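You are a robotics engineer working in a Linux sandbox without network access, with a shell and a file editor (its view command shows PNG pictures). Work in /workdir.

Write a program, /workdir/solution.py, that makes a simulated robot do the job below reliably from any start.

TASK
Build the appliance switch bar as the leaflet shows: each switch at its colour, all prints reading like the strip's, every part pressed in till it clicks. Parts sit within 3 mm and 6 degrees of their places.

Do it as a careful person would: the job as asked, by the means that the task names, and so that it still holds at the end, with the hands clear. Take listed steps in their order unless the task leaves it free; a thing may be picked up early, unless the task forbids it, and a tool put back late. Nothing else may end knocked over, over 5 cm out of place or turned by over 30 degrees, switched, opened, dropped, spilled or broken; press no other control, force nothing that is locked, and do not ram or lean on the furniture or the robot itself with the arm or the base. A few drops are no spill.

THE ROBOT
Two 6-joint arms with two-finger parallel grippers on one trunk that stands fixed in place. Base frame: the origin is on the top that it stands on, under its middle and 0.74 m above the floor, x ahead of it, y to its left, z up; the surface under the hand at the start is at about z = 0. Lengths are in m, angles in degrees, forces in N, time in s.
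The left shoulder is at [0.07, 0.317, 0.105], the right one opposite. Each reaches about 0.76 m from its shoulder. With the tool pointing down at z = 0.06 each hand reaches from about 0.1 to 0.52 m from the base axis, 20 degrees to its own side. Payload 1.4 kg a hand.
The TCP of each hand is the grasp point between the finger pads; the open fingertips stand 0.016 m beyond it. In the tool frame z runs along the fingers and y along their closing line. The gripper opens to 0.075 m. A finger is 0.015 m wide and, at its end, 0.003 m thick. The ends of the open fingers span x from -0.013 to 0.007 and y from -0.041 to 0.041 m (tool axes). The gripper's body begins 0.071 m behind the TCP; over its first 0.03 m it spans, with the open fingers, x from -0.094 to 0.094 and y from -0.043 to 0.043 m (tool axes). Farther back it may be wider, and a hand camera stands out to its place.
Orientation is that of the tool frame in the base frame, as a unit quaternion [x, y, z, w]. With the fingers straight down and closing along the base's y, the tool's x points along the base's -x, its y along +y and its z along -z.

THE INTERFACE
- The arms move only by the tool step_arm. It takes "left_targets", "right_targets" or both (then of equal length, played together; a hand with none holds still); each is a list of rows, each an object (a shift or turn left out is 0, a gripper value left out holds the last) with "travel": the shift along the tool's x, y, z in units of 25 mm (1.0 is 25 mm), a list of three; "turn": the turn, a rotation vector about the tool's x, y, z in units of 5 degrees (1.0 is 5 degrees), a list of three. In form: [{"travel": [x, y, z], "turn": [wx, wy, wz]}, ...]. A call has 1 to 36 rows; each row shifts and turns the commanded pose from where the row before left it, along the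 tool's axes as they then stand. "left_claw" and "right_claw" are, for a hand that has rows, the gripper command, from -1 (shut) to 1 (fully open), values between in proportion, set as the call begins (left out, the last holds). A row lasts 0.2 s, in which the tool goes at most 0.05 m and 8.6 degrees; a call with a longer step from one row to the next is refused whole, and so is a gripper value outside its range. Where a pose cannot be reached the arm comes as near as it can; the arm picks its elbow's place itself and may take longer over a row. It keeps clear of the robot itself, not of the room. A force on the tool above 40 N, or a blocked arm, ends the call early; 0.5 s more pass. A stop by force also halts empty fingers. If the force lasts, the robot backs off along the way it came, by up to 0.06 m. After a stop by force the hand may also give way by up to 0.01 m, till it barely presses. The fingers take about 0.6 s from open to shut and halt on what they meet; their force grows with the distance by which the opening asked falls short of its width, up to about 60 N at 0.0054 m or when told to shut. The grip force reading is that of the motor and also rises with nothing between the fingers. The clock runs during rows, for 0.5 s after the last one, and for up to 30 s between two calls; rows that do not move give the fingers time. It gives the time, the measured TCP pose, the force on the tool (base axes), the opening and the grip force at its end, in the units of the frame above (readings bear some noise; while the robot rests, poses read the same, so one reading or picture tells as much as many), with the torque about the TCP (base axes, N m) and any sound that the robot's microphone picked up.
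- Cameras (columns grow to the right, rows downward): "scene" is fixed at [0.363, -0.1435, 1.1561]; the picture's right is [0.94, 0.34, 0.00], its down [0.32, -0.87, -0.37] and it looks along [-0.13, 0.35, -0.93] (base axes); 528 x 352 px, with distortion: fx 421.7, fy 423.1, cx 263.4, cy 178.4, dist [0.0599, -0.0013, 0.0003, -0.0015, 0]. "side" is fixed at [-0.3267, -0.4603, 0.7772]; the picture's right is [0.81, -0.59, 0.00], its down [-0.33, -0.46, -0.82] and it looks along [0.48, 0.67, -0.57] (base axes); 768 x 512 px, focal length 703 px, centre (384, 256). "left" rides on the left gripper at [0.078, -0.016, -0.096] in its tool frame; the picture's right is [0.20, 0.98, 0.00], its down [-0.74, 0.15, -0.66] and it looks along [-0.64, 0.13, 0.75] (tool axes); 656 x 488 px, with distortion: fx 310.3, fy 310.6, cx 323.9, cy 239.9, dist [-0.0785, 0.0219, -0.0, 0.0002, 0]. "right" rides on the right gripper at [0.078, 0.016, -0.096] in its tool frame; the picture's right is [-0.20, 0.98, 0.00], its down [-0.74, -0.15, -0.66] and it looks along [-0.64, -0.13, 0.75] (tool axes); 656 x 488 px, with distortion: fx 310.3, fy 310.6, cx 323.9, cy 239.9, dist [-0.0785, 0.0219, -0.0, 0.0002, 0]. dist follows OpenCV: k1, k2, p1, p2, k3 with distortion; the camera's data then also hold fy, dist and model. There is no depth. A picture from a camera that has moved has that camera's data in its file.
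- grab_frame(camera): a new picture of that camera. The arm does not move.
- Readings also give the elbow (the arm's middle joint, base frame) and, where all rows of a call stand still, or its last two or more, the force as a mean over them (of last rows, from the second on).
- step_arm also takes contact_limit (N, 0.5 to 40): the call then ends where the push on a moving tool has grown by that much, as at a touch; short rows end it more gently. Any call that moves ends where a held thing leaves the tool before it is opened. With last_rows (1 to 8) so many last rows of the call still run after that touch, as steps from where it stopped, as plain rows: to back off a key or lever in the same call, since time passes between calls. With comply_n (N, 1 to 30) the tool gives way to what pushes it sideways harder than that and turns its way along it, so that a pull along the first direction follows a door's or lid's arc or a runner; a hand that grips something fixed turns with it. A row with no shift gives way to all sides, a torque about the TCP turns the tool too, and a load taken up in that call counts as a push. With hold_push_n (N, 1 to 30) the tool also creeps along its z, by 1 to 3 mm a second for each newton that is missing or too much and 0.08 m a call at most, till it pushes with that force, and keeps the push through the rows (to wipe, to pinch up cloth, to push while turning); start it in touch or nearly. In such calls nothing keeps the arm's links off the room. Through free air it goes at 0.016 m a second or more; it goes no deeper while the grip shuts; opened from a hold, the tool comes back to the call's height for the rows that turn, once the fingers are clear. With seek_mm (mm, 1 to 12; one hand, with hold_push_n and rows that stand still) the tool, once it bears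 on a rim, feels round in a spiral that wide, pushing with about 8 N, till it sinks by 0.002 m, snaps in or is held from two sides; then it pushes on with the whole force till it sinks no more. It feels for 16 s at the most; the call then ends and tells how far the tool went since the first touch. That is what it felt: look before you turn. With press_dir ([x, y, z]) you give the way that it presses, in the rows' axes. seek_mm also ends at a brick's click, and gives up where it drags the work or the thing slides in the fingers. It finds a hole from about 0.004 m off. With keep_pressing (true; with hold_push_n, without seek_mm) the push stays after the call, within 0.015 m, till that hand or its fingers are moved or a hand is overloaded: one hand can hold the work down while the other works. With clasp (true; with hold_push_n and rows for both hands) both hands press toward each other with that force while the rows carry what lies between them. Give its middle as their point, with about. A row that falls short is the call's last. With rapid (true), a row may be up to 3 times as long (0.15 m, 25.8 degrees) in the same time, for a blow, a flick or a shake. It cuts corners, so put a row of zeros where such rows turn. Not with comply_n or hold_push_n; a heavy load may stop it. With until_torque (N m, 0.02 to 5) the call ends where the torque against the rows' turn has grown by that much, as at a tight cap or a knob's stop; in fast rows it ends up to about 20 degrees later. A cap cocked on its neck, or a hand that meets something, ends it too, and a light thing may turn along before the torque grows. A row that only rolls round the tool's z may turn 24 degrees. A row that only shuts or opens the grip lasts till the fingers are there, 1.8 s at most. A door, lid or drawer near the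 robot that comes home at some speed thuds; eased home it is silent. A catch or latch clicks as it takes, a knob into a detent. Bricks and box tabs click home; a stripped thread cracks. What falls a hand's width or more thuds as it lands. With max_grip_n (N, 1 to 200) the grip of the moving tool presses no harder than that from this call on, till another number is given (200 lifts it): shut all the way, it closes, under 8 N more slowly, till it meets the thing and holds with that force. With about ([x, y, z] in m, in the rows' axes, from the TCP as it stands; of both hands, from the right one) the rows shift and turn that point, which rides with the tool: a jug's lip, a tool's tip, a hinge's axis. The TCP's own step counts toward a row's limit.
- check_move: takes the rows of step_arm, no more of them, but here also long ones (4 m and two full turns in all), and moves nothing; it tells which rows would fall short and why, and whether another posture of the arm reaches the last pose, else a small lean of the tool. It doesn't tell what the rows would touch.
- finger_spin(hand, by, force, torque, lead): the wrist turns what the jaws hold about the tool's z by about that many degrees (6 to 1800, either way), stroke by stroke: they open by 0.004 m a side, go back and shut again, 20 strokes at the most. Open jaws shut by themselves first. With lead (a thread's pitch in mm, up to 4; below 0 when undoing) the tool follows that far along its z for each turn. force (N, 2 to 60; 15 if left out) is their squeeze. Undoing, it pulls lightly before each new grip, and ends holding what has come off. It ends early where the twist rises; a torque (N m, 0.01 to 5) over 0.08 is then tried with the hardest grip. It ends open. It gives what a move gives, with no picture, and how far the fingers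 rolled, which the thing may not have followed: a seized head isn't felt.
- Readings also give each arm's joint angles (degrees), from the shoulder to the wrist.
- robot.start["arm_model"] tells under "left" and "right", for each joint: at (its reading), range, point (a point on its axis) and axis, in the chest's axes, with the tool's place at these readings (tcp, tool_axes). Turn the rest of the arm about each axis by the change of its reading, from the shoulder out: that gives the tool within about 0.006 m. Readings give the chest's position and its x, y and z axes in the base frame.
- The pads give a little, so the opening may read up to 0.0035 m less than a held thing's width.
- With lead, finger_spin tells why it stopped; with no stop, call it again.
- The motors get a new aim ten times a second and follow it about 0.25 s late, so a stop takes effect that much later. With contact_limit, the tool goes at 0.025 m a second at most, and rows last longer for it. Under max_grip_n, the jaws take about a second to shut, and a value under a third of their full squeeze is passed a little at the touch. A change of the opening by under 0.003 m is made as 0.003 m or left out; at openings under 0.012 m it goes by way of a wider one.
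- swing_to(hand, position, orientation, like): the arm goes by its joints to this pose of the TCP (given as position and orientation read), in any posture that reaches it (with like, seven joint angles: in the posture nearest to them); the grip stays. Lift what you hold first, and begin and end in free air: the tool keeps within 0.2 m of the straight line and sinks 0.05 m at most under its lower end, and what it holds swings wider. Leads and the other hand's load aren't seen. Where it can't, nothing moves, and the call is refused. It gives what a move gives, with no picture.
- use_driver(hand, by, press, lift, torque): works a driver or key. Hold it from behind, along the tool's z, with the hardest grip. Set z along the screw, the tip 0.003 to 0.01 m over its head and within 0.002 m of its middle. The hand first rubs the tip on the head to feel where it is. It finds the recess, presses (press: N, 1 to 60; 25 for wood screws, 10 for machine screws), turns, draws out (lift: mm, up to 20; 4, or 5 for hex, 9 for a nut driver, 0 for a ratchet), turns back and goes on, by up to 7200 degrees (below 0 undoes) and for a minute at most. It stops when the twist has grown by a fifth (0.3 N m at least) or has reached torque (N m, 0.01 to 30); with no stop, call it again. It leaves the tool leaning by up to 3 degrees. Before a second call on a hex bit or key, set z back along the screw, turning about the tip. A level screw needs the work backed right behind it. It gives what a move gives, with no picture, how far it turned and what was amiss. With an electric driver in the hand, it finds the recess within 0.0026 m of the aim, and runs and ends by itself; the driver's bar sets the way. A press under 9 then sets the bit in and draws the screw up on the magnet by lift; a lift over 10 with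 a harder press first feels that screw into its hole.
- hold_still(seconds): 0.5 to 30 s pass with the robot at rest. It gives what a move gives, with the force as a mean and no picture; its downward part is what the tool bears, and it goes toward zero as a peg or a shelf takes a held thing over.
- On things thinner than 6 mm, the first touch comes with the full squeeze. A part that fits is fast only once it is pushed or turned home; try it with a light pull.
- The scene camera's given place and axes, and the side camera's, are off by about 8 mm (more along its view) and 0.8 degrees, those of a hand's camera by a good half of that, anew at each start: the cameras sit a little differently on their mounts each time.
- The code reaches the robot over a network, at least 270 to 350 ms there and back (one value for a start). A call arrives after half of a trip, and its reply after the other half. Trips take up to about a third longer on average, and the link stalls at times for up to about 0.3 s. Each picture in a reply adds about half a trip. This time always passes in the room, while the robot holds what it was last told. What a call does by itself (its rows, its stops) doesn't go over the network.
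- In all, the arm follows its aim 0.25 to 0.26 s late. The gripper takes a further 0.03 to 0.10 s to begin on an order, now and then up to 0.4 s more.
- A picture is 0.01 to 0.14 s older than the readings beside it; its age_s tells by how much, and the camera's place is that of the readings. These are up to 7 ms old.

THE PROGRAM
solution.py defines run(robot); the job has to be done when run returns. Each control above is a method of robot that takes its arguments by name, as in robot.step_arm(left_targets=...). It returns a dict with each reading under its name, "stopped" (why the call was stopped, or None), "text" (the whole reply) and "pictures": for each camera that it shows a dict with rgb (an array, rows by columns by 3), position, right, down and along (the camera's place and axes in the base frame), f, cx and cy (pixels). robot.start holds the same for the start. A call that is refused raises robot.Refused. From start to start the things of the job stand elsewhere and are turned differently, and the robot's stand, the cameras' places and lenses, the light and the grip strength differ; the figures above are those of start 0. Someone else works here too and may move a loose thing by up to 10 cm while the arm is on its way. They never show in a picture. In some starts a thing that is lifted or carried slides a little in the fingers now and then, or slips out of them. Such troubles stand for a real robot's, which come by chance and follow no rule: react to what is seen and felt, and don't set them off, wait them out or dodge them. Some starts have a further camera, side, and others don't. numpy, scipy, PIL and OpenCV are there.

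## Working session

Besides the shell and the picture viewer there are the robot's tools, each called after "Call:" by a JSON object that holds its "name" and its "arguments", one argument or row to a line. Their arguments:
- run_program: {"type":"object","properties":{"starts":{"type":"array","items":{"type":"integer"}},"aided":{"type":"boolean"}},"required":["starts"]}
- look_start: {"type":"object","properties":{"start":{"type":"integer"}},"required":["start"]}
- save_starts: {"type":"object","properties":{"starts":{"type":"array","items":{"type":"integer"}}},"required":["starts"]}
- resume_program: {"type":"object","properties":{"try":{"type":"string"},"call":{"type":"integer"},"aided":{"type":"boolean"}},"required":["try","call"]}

Start 0 reads:
time: 0.0
left_position: [0.1617, 0.5412, 0.1272]
left_orientation: [0.0, 1.0, 0.004, 0.0]
left_contact_force: [0.4, 0.5, 0.1]
left_ft_torque: [-0.01, -0.03, 0.01]
left_gripper_width: 0.0749
left_grasp_force: 0.1
left_joint angles: [-58.7, 1.7, 0.0, 102.4, 75.5, 90.2, -58.7]
left_elbow: [0.074, 0.3239, 0.369]
right_position: [0.3968, -0.2958, 0.1246]
right_orientation: [0.0, 1.0, 0.003, -0.009]
right_contact_force: [-0.2, -0.6, 0.4]
right_ft_torque: [-0.01, 0.02, -0.01]
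right_gripper_width: 0.0749
right_grasp_force: 0.1
right_joint angles: [0.5, 25.5, 0.0, 73.6, 81.9, 89.6, 0.5]
right_elbow: [0.1939, -0.299, 0.3431]
chest position: [0.0001, -0.0, 0.1049]
chest axes: [[1.0, 0.0, 0.0], [0.0, 1.0, 0.0], [0.0, 0.0, 1.0]]
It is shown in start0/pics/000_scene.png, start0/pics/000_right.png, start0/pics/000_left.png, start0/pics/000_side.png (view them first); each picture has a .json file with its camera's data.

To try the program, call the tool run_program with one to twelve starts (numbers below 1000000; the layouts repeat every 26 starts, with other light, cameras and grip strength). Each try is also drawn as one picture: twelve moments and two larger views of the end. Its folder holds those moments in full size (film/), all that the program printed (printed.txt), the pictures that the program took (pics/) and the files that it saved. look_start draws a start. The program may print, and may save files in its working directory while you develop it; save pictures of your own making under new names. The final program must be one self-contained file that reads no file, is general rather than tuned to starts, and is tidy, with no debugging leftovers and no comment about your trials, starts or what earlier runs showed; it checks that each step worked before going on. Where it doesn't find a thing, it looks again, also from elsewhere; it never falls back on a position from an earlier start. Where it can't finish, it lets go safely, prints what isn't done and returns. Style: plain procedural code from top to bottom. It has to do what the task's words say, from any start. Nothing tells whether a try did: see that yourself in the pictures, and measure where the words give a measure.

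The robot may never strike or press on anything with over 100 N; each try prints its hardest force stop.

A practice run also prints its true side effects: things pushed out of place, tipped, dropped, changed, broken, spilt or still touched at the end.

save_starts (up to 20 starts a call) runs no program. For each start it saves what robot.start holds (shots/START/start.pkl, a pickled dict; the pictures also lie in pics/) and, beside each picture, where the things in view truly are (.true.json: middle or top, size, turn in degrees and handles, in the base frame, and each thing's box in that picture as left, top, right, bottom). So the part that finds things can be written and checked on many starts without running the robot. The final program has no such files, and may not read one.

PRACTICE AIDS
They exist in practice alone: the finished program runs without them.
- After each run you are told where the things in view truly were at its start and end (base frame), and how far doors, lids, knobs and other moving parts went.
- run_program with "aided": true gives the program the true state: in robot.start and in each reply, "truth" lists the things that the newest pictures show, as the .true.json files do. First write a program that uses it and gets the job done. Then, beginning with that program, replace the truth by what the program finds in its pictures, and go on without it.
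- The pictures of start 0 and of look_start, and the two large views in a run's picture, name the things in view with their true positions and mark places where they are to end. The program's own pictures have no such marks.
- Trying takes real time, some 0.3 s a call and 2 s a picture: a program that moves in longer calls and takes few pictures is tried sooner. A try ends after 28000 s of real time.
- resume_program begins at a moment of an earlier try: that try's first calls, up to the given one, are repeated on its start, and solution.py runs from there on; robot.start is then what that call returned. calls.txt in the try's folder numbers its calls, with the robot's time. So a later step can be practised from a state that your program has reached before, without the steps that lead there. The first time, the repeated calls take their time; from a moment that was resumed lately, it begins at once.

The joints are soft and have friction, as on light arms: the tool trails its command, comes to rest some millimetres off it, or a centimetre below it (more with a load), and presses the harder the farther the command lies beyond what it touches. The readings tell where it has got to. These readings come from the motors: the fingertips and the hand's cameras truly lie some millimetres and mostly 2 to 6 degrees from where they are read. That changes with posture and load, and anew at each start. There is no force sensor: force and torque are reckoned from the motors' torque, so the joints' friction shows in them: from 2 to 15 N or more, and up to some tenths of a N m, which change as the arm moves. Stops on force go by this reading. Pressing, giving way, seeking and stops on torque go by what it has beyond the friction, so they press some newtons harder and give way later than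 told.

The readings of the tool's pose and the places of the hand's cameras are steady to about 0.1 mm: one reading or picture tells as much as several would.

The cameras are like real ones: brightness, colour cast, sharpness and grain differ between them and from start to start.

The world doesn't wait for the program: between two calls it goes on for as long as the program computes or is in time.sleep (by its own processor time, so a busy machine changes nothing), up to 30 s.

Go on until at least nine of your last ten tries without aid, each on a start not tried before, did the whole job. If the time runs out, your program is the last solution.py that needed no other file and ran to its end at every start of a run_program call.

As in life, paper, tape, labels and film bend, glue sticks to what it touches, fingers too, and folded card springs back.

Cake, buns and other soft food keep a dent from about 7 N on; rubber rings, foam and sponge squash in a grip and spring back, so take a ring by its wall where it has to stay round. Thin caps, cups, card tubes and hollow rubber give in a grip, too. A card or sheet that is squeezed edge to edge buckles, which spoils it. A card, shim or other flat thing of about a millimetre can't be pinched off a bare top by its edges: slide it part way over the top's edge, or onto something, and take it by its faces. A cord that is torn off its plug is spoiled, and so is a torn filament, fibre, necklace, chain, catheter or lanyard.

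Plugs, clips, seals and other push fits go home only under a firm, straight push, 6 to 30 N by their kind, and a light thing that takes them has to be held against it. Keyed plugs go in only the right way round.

```bash
cd /workdir; ls -laR . | head -60; for f in start0/pics/*.json; do echo $f; cat $f; echo; done; nproc; free -g; python3 -c "import cv2, scipy, numpy; print(cv2.__version__, scipy.__version__, numpy.__version__)"; pip list 2>/dev/null
```

```text
.:
total 16
drwxr-xr-x  4 agent agent 4096 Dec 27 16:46 .
drwxr-xr-x 22 root  root  4096 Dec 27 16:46 ..
drwxr-xr-x  2 agent agent 4096 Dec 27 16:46 pics
drwxr-xr-x  3 agent agent 4096 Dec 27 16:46 start0

./pics:
total 8
drwxr-xr-x 2 agent agent 4096 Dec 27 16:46 .
drwxr-xr-x 4 agent agent 4096 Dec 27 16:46 ..

./start0:
total 12
drwxr-xr-x 3 agent agent 4096 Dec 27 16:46 .
drwxr-xr-x 4 agent agent 4096 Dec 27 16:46 ..
drwxr-xr-x 2 agent agent 4096 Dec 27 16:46 pics

./start0/pics:
total 1860
drwxr-xr-x 2 agent agent   4096 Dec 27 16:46 .
drwxr-xr-x 3 agent agent   4096 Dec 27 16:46 ..
-rw-r--r-- 1 agent agent    273 Jan  1  1970 000_left.json
-rw-r--r-- 1 agent agent 454863 Jan  1  1970 000_left.png
-rw-r--r-- 1 agent agent    275 Jan  1  1970 000_right.json
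-rw-r--r-- 1 agent agent 413673 Jan  1  1970 000_right.png
-rw-r--r-- 1 agent agent    271 Jan  1  1970 000_scene.json
-rw-r--r-- 1 agent agent 297885 Jan  1  1970 000_scene.png
-rw-r--r-- 1 agent agent    200 Jan  1  1970 000_side.json
-rw-r--r-- 1 agent agent 707636 Jan  1  1970 000_side.png
start0/pics/000_left.json
{"position": [0.0831, 0.5233, 0.2242], "right": [-0.2018, 0.9794, 0.0073], "down": [0.7387, 0.1474, 0.6577], "along": [0.6431, 0.1382, -0.7532], "f": 310.3, "cx": 323.9, "cy": 239.9, "fy": 310.6, "dist": [-0.0785, 0.0219, -0.0, 0.0002, 0], "model": "radial", "age_s": 0.09}
start0/pics/000_right.json
{"position": [0.3208, -0.2804, 0.2222], "right": [0.2042, 0.979, 0.0025], "down": [0.7503, -0.1581, 0.6419], "along": [0.6288, -0.1293, -0.7668], "f": 310.3, "cx": 323.9, "cy": 239.9, "fy": 310.6, "dist": [-0.0785, 0.0219, -0.0, 0.0002, 0], "model": "radial", "age_s": 0.093}
start0/pics/000_scene.json
{"position": [0.363, -0.1435, 1.1561], "right": [0.94, 0.3411, 0.0], "down": [0.3169, -0.8733, -0.37], "along": [-0.1262, 0.3478, -0.929], "f": 421.7, "cx": 263.4, "cy": 178.4, "fy": 423.1, "dist": [0.0599, -0.0013, 0.0003, -0.0015, 0], "model": "radial", "age_s": 0.075}
start0/pics/000_side.json
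{"position": [-0.3267, -0.4603, 0.7772], "right": [0.8102, -0.5862, 0.0], "down": [-0.3333, -0.4606, -0.8226], "along": [0.4822, 0.6665, -0.5686], "f": 703.4, "cx": 384.0, "cy": 256.0, "age_s": 0.082}
2
               total        used        free      shared  buff/cache   available
Mem:               3           0           3           0           0           3
Swap:              0           0           0
4.12.0 1.16.1 2.3.5
```

View /workdir/start0/pics/000_scene.png

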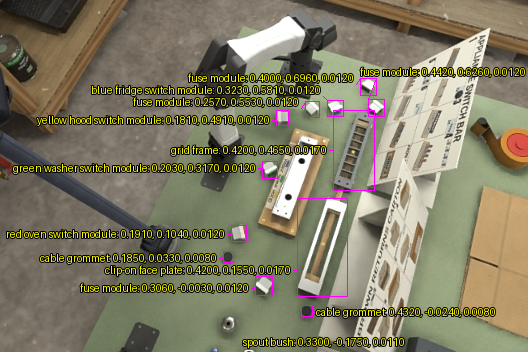

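View /workdir/start0/pics/000_right.png

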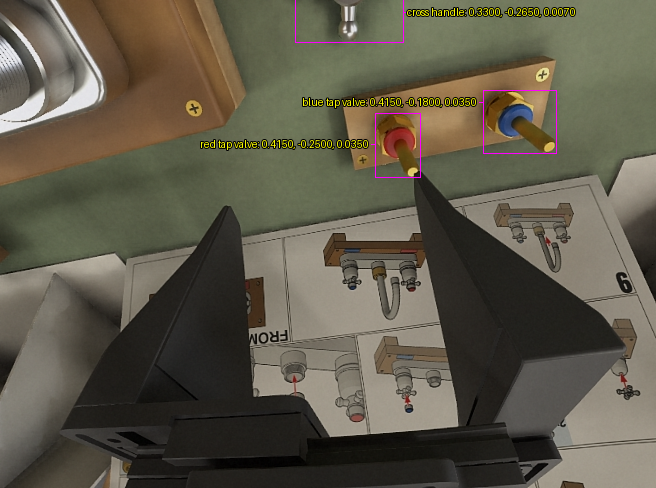

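View /workdir/start0/pics/000_left.png

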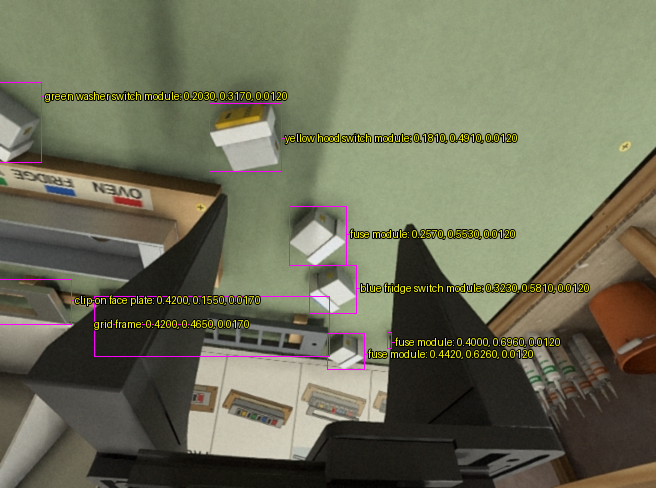

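View /workdir/start0/pics/000_side.png

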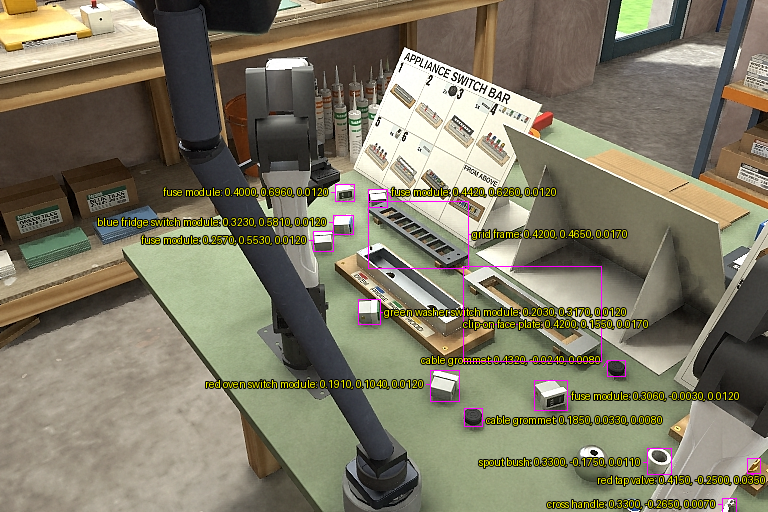

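Call:
{"name": "save_starts", "arguments": {
  "starts": [0,1,2,3,4,5,6,7,8,9,10,11,12,13,14,15,16,17,18,19]
}}

```text
shots/0: start.pkl, pics/000_scene.true.json, pics/000_right.true.json, pics/000_left.true.json, pics/000_side.true.json
shots/1: start.pkl, pics/000_scene.true.json, pics/000_right.true.json, pics/000_left.true.json, pics/000_side.true.json
shots/2: start.pkl, pics/000_scene.true.json, pics/000_right.true.json, pics/000_left.true.json, pics/000_side.true.json
shots/3: start.pkl, pics/000_scene.true.json, pics/000_right.true.json, pics/000_left.true.json, pics/000_side.true.json
shots/4: start.pkl, pics/000_scene.true.json, pics/000_right.true.json, pics/000_left.true.json, pics/000_side.true.json
shots/5: start.pkl, pics/000_scene.true.json, pics/000_right.true.json, pics/000_left.true.json, pics/000_side.true.json
shots/6: start.pkl, pics/000_scene.true.json, pics/000_right.true.json, pics/000_left.true.json, pics/000_side.true.json
shots/7: start.pkl, pics/000_scene.true.json, pics/000_right.true.json, pics/000_left.true.json, pics/000_side.true.json
shots/8: start.pkl, pics/000_scene.true.json, pics/000_right.true.json, pics/000_left.true.json, pics/000_side.true.json
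shots/9: start.pkl, pics/000_scene.true.json, pics/000_right.true.json, pics/000_left.true.json, pics/000_side.true.json
shots/10: start.pkl, pics/000_scene.true.json, pics/000_right.true.json, pics/000_left.true.json, pics/000_side.true.json
shots/11: start.pkl, pics/000_scene.true.json, pics/000_right.true.json, pics/000_left.true.json, pics/000_side.true.json
shots/12: start.pkl, pics/000_scene.true.json, pics/000_right.true.json, pics/000_left.true.json, pics/000_side.true.json
shots/13: start.pkl, pics/000_scene.true.json, pics/000_right.true.json, pics/000_left.true.json, pics/000_side.true.json
shots/14: start.pkl, pics/000_scene.true.json, pics/000_right.true.json, pics/000_left.true.json, pics/000_side.true.json
shots/15: start.pkl, pics/000_scene.true.json, pics/000_right.true.json, pics/000_left.true.json, pics/000_side.true.json
shots/16: start.pkl, pics/000_scene.true.json, pics/000_right.true.json, pics/000_left.true.json, pics/000_side.true.json
shots/17: start.pkl, pics/000_scene.true.json, pics/000_right.true.json, pics/000_left.true.json, pics/000_side.true.json
shots/18: start.pkl, pics/000_scene.true.json, pics/000_right.true.json, pics/000_left.true.json, pics/000_side.true.json
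shots/19: start.pkl, pics/000_scene.true.json, pics/000_right.true.json, pics/000_left.true.json, pics/000_side.true.json
```

Call:
{"name": "save_starts", "arguments": {
  "starts": [20,21,22,23,24,25]
}}

```text
shots/20: start.pkl, pics/000_scene.true.json, pics/000_right.true.json, pics/000_left.true.json, pics/000_side.true.json
shots/21: start.pkl, pics/000_scene.true.json, pics/000_right.true.json, pics/000_left.true.json, pics/000_side.true.json
shots/22: start.pkl, pics/000_scene.true.json, pics/000_right.true.json, pics/000_left.true.json, pics/000_side.true.json
shots/23: start.pkl, pics/000_scene.true.json, pics/000_right.true.json, pics/000_left.true.json, pics/000_side.true.json
shots/24: start.pkl, pics/000_scene.true.json, pics/000_right.true.json, pics/000_left.true.json, pics/000_side.true.json
shots/25: start.pkl, pics/000_scene.true.json, pics/000_right.true.json, pics/000_left.true.json, pics/000_side.true.json
```

```bash
cd /workdir; ls shots/0 shots/0/pics; cat shots/0/pics/000_scene.true.json; echo; python3 -c "
import pickle
d=pickle.load(open('shots/0/start.pkl','rb'))
for k,v in d.items():
    if k=='pictures':
        for c,p in v.items(): print(c,{a:(b if a!='rgb' else b.shape) for a,b in p.items()})
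    else: print(k,v)
"
```

```text
shots/0:
pics
start.pkl

shots/0/pics:
000_left.json
000_left.png
000_left.true.json
000_right.json
000_right.png
000_right.true.json
000_scene.json
000_scene.png
000_scene.true.json
000_side.json
000_side.png
000_side.true.json
{"time_s": 0.0, "things": [{"name": "cable grommet", "centre": [0.185, 0.033, 0.008], "size": [0.026, 0.026, 0.015], "yaw": 79.0, "tilt": 0, "foot_top_z": [0.0, 0.015], "box": [223, 251, 233, 262]}, {"name": "cable grommet", "centre": [0.432, -0.024, 0.008], "size": [0.026, 0.026, 0.015], "yaw": 90.0, "tilt": 0, "foot_top_z": [0.0, 0.015], "box": [301, 305, 312, 316]}, {"name": "grid frame", "centre": [0.42, 0.465, 0.017], "size": [0.258, 0.054, 0.009], "yaw": -90.0, "tilt": 0, "foot_top_z": [0.012, 0.021], "box": [333, 110, 374, 190]}, {"name": "red oven switch module", "centre": [0.191, 0.104, 0.012], "size": [0.025, 0.038, 0.036], "yaw": -147.0, "tilt": 85, "foot_top_z": [-0.002, 0.026], "box": [231, 225, 246, 241]}, {"name": "blue fridge switch module", "centre": [0.323, 0.581, 0.012], "size": [0.025, 0.038, 0.036], "yaw": 138.0, "tilt": 85, "foot_top_z": [-0.002, 0.026], "box": [327, 100, 343, 116]}, {"name": "green washer switch module", "centre": [0.203, 0.317, 0.012], "size": [0.025, 0.038, 0.036], "yaw": 142.0, "tilt": 85, "foot_top_z": [-0.002, 0.026], "box": [262, 161, 277, 178]}, {"name": "yellow hood switch module", "centre": [0.181, 0.491, 0.012], "size": [0.025, 0.038, 0.036], "yaw": 23.0, "tilt": 85, "foot_top_z": [-0.002, 0.026], "box": [276, 110, 288, 125]}, {"name": "fuse module", "centre": [0.257, 0.553, 0.012], "size": [0.025, 0.038, 0.034], "yaw": -120.0, "tilt": 85, "foot_top_z": [-0.002, 0.026], "box": [305, 101, 319, 117]}, {"name": "fuse module", "centre": [0.4, 0.696, 0.012], "size":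 [0.025, 0.038, 0.034], "yaw": 71.0, "tilt": 85, "foot_top_z": [-0.002, 0.026], "box": [360, 78, 376, 95]}, {"name": "fuse module", "centre": [0.306, -0.003, 0.012], "size": [0.025, 0.038, 0.034], "yaw": 74.0, "tilt": 85, "foot_top_z": [-0.002, 0.026], "box": [255, 276, 272, 295]}, {"name": "fuse module", "centre": [0.442, 0.626, 0.012], "size": [0.025, 0.038, 0.034], "yaw": -115.0, "tilt": 85, "foot_top_z": [-0.002, 0.026], "box": [368, 99, 384, 116]}, {"name": "clip-on face plate", "centre": [0.42, 0.155, 0.017], "size": [0.268, 0.058, 0.009], "yaw": -90.0, "tilt": 0, "foot_top_z": [0.012, 0.021], "box": [297, 198, 347, 296]}, {"name": "red tap valve", "centre": [0.415, -0.25, 0.035], "size": [0.025, 0.025, 0.07], "yaw": -90.0, "tilt": 0, "foot_top_z": [0.0, 0.071]}, {"name": "cross handle", "centre": [0.33, -0.265, 0.007], "size": [0.056, 0.056, 0.014], "yaw": -100.0, "tilt": 0, "foot_top_z": [0.0, 0.015]}, {"name": "blue tap valve", "centre": [0.415, -0.18, 0.035], "size": [0.025, 0.025, 0.07], "yaw": -90.0, "tilt": 0, "foot_top_z": [0.0, 0.071]}, {"name": "spout bush", "centre": [0.33, -0.175, 0.011], "size": [0.029, 0.029, 0.022], "yaw": -90.0, "tilt": 0, "foot_top_z": [0.0, 0.022], "box": [243, 349, 255, 358]}]}
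stopped None
text time: 0.0
left_position: [0.1617, 0.5412, 0.1272]
left_orientation: [0.0, 1.0, 0.004, 0.0]
left_contact_force: [0.4, 0.5, 0.1]
left_ft_torque: [-0.01, -0.03, 0.01]
left_gripper_width: 0.0749
left_grasp_force: 0.1
left_joint angles: [-58.7, 1.7, 0.0, 102.4, 75.5, 90.2, -58.7]
left_elbow: [0.074, 0.3239, 0.369]
right_position: [0.3968, -0.2958, 0.1246]
right_orientation: [0.0, 1.0, 0.003, -0.009]
right_contact_force: [-0.2, -0.6, 0.4]
right_ft_torque: [-0.01, 0.02, -0.01]
right_gripper_width: 0.0749
right_grasp_force: 0.1
right_joint angles: [0.5, 25.5, 0.0, 73.6, 81.9, 89.6, 0.5]
right_elbow: [0.1939, -0.299, 0.3431]
chest position: [0.0001, -0.0, 0.1049]
chest axes: [[1.0, 0.0, 0.0], [0.0, 1.0, 0.0], [0.0, 0.0, 1.0]]
time 0.0
left_position [0.1617, 0.5412, 0.1272]
left_orientation [0.0, 1.0, 0.004, 0.0]
left_contact_force [0.4, 0.5, 0.1]
left_ft_torque [-0.01, -0.03, 0.01]
left_gripper_width 0.0749
left_grasp_force 0.1
left_joint angles [-58.7, 1.7, 0.0, 102.4, 75.5, 90.2, -58.7]
left_elbow [0.074, 0.3239, 0.369]
right_position [0.3968, -0.2958, 0.1246]
right_orientation [0.0, 1.0, 0.003, -0.009]
right_contact_force [-0.2, -0.6, 0.4]
right_ft_torque [-0.01, 0.02, -0.01]
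right_gripper_width 0.0749
right_grasp_force 0.1
right_joint angles [0.5, 25.5, 0.0, 73.6, 81.9, 89.6, 0.5]
right_elbow [0.1939, -0.299, 0.3431]
chest position [0.0001, -0.0, 0.1049]
chest axes [[1.0, 0.0, 0.0], [0.0, 1.0, 0.0], [0.0, 0.0, 1.0]]
scene {'position': array([ 0.363 , -0.1435,  1.1561]), 'right': array([0.94  , 0.3411, 0.    ]), 'down': array([ 0.3169, -0.8733, -0.37  ]), 'along': array([-0.1262,  0.3478, -0.929 ]), 'f': 421.7, 'cx': 263.4, 'cy': 178.4, 'fy': 423.1, 'dist': array([ 0.0599, -0.0013,  0.0003, -0.0015,  0.    ]), 'model': 'radial', 'age_s': 0.075, 'rgb': (352, 528, 3)}
right {'position': array([ 0.3208, -0.2804,  0.2222]), 'right': array([0.2042, 0.979 , 0.0025]), 'down': array([ 0.7503, -0.1581,  0.6419]), 'along': array([ 0.6288, -0.1293, -0.7668]), 'f': 310.3, 'cx': 323.9, 'cy': 239.9, 'fy': 310.6, 'dist': array([-0.0785,  0.0219, -0.    ,  0.0002,  0.    ]), 'model': 'radial', 'age_s': 0.093, 'rgb': (488, 656, 3)}
left {'position': array([0.0831, 0.5233, 0.2242]), 'right': array([-0.2018,  0.9794,  0.0073]), 'down': array([0.7387, 0.1474, 0.6577]), 'along': array([ 0.6431,  0.1382, -0.7532]), 'f': 310.3, 'cx': 323.9, 'cy': 239.9, 'fy': 310.6, 'dist': array([-0.0785,  0.0219, -0.    ,  0.0002,  0.    ]), 'model': 'radial', 'age_s': 0.09, 'rgb': (488, 656, 3)}
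side {'position': array([-0.3267, -0.4603,  0.7772]), 'right': array([ 0.8102, -0.5862,  0.    ]), 'down': array([-0.3333, -0.4606, -0.8226]), 'along': array([ 0.4822,  0.6665, -0.5686]), 'f': 703.4, 'cx': 384.0, 'cy': 256.0, 'age_s': 0.082, 'rgb': (512, 768, 3)}
arm_model {'left': {'at': [-58.72, 1.67, 0.0, 102.39, 75.51, 90.23, -58.7], 'range': [[-148.0, 173.0], [-88.0, 118.0], [0.0, 0.0], [2.0, 175.0], [-88.0, 88.0], [2.0, 178.0], [-118.0, 118.0]], 'point': [[0.06, 0.3, -0.0409], [0.0704, 0.3171, 0.0], [0.0704, 0.3171, 0.0], [0.0744, 0.3237, 0.2639], [0.2054, 0.5392, 0.2626], [0.2261, 0.5735, 0.1889], [0.2057, 0.54, 0.1533]], 'axis': [[0.0, 0.0, -1.0], [-0.8547, 0.5192, 0.0], [0.0, 0.0, 0.0], [-0.8547, 0.5192, 0.0], [-0.8547, 0.5192, 0.0], [0.5192, 0.8546, 0.0076], [-0.0006, -0.0085, 1.0]], 'slides': [False, False, False, False, False, False, False], 'tcp': [0.1617, 0.5411, 0.0223], 'tool_axes': [[-1.0, -0.0003, -0.0006], [-0.0003, 1.0, 0.0085], [0.0006, 0.0085, -1.0]]}, 'right': {'at': [0.47, 25.51, 0.0, 73.59, 81.93, 89.58, 0.47], 'range': [[-148.0, 173.0], [-88.0, 118.0], [0.0, 0.0], [2.0, 175.0], [-88.0, 88.0], [2.0, 178.0], [-118.0, 118.0]], 'point': [[0.06, -0.3, -0.0409], [0.08, -0.2998, 0.0], [0.08, -0.2998, 0.0], [0.1937, -0.2989, 0.2383], [0.4451, -0.2968, 0.2588], [0.4832, -0.2966, 0.1841], [0.4431, -0.2966, 0.1496]], 'axis': [[0.0, 0.0, 1.0], [-0.0081, 1.0, 0.0], [0.0, 0.0, 0.0], [-0.0081, 1.0, 0.0], [-0.0081, 1.0, 0.0], [-0.9998, -0.0081, 0.0178], [-0.0179, 0.0072, -0.9998]], 'slides': [False, False, False, False, False, False, False], 'tcp': [0.3968, -0.2957, 0.0194], 'tool_axes': [[-0.9998, 0.0, 0.0179], [0.0002, 1.0, 0.0072], [-0.0179, 0.0072, -0.9998]]}}
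```

```bash
cd /workdir; mkdir -p v; cat > mont.py <<'E'
import sys,cv2,numpy as np
def mont(ims,cols,out,labels=None):
    h=max(i.shape[0] for i in ims); w=max(i.shape[1] for i in ims)
    rows=(len(ims)+cols-1)//cols
    M=np.zeros((rows*h,cols*w,3),np.uint8)
    for k,i in enumerate(ims):
        if i.ndim==2: i=cv2.cvtColor(i,cv2.COLOR_GRAY2BGR)
        r,c=divmod(k,cols); M[r*h:r*h+i.shape[0],c*w:c*w+i.shape[1]]=i
        if labels: cv2.putText(M,str(labels[k]),(c*w+4,r*h+16),0,0.55,(0,255,255),2)
    cv2.imwrite(out,M)
E
python3 -c "
from mont import *
ims=[cv2.imread(f'shots/{s}/pics/000_scene.png') for s in range(26)]
mont(ims[:12],3,'v/a.png',list(range(12)))
mont(ims[12:],3,'v/b.png',list(range(12,26)))
import os
print([s for s in range(26) if os.path.exists(f'shots/{s}/pics/000_side.png')])
i=cv2.imread('shots/0/pics/000_side.png')
cv2.imwrite('v/c.png',cv2.resize(i[30:430,300:660],None,fx=3.5,fy=3.5,interpolation=cv2.INTER_CUBIC))
"
```

```text
[0, 1, 2, 3, 4, 5, 6, 7, 8, 9, 10, 11, 12, 13, 14, 15, 16, 17, 18, 19, 20, 21, 22, 23, 24, 25]
```

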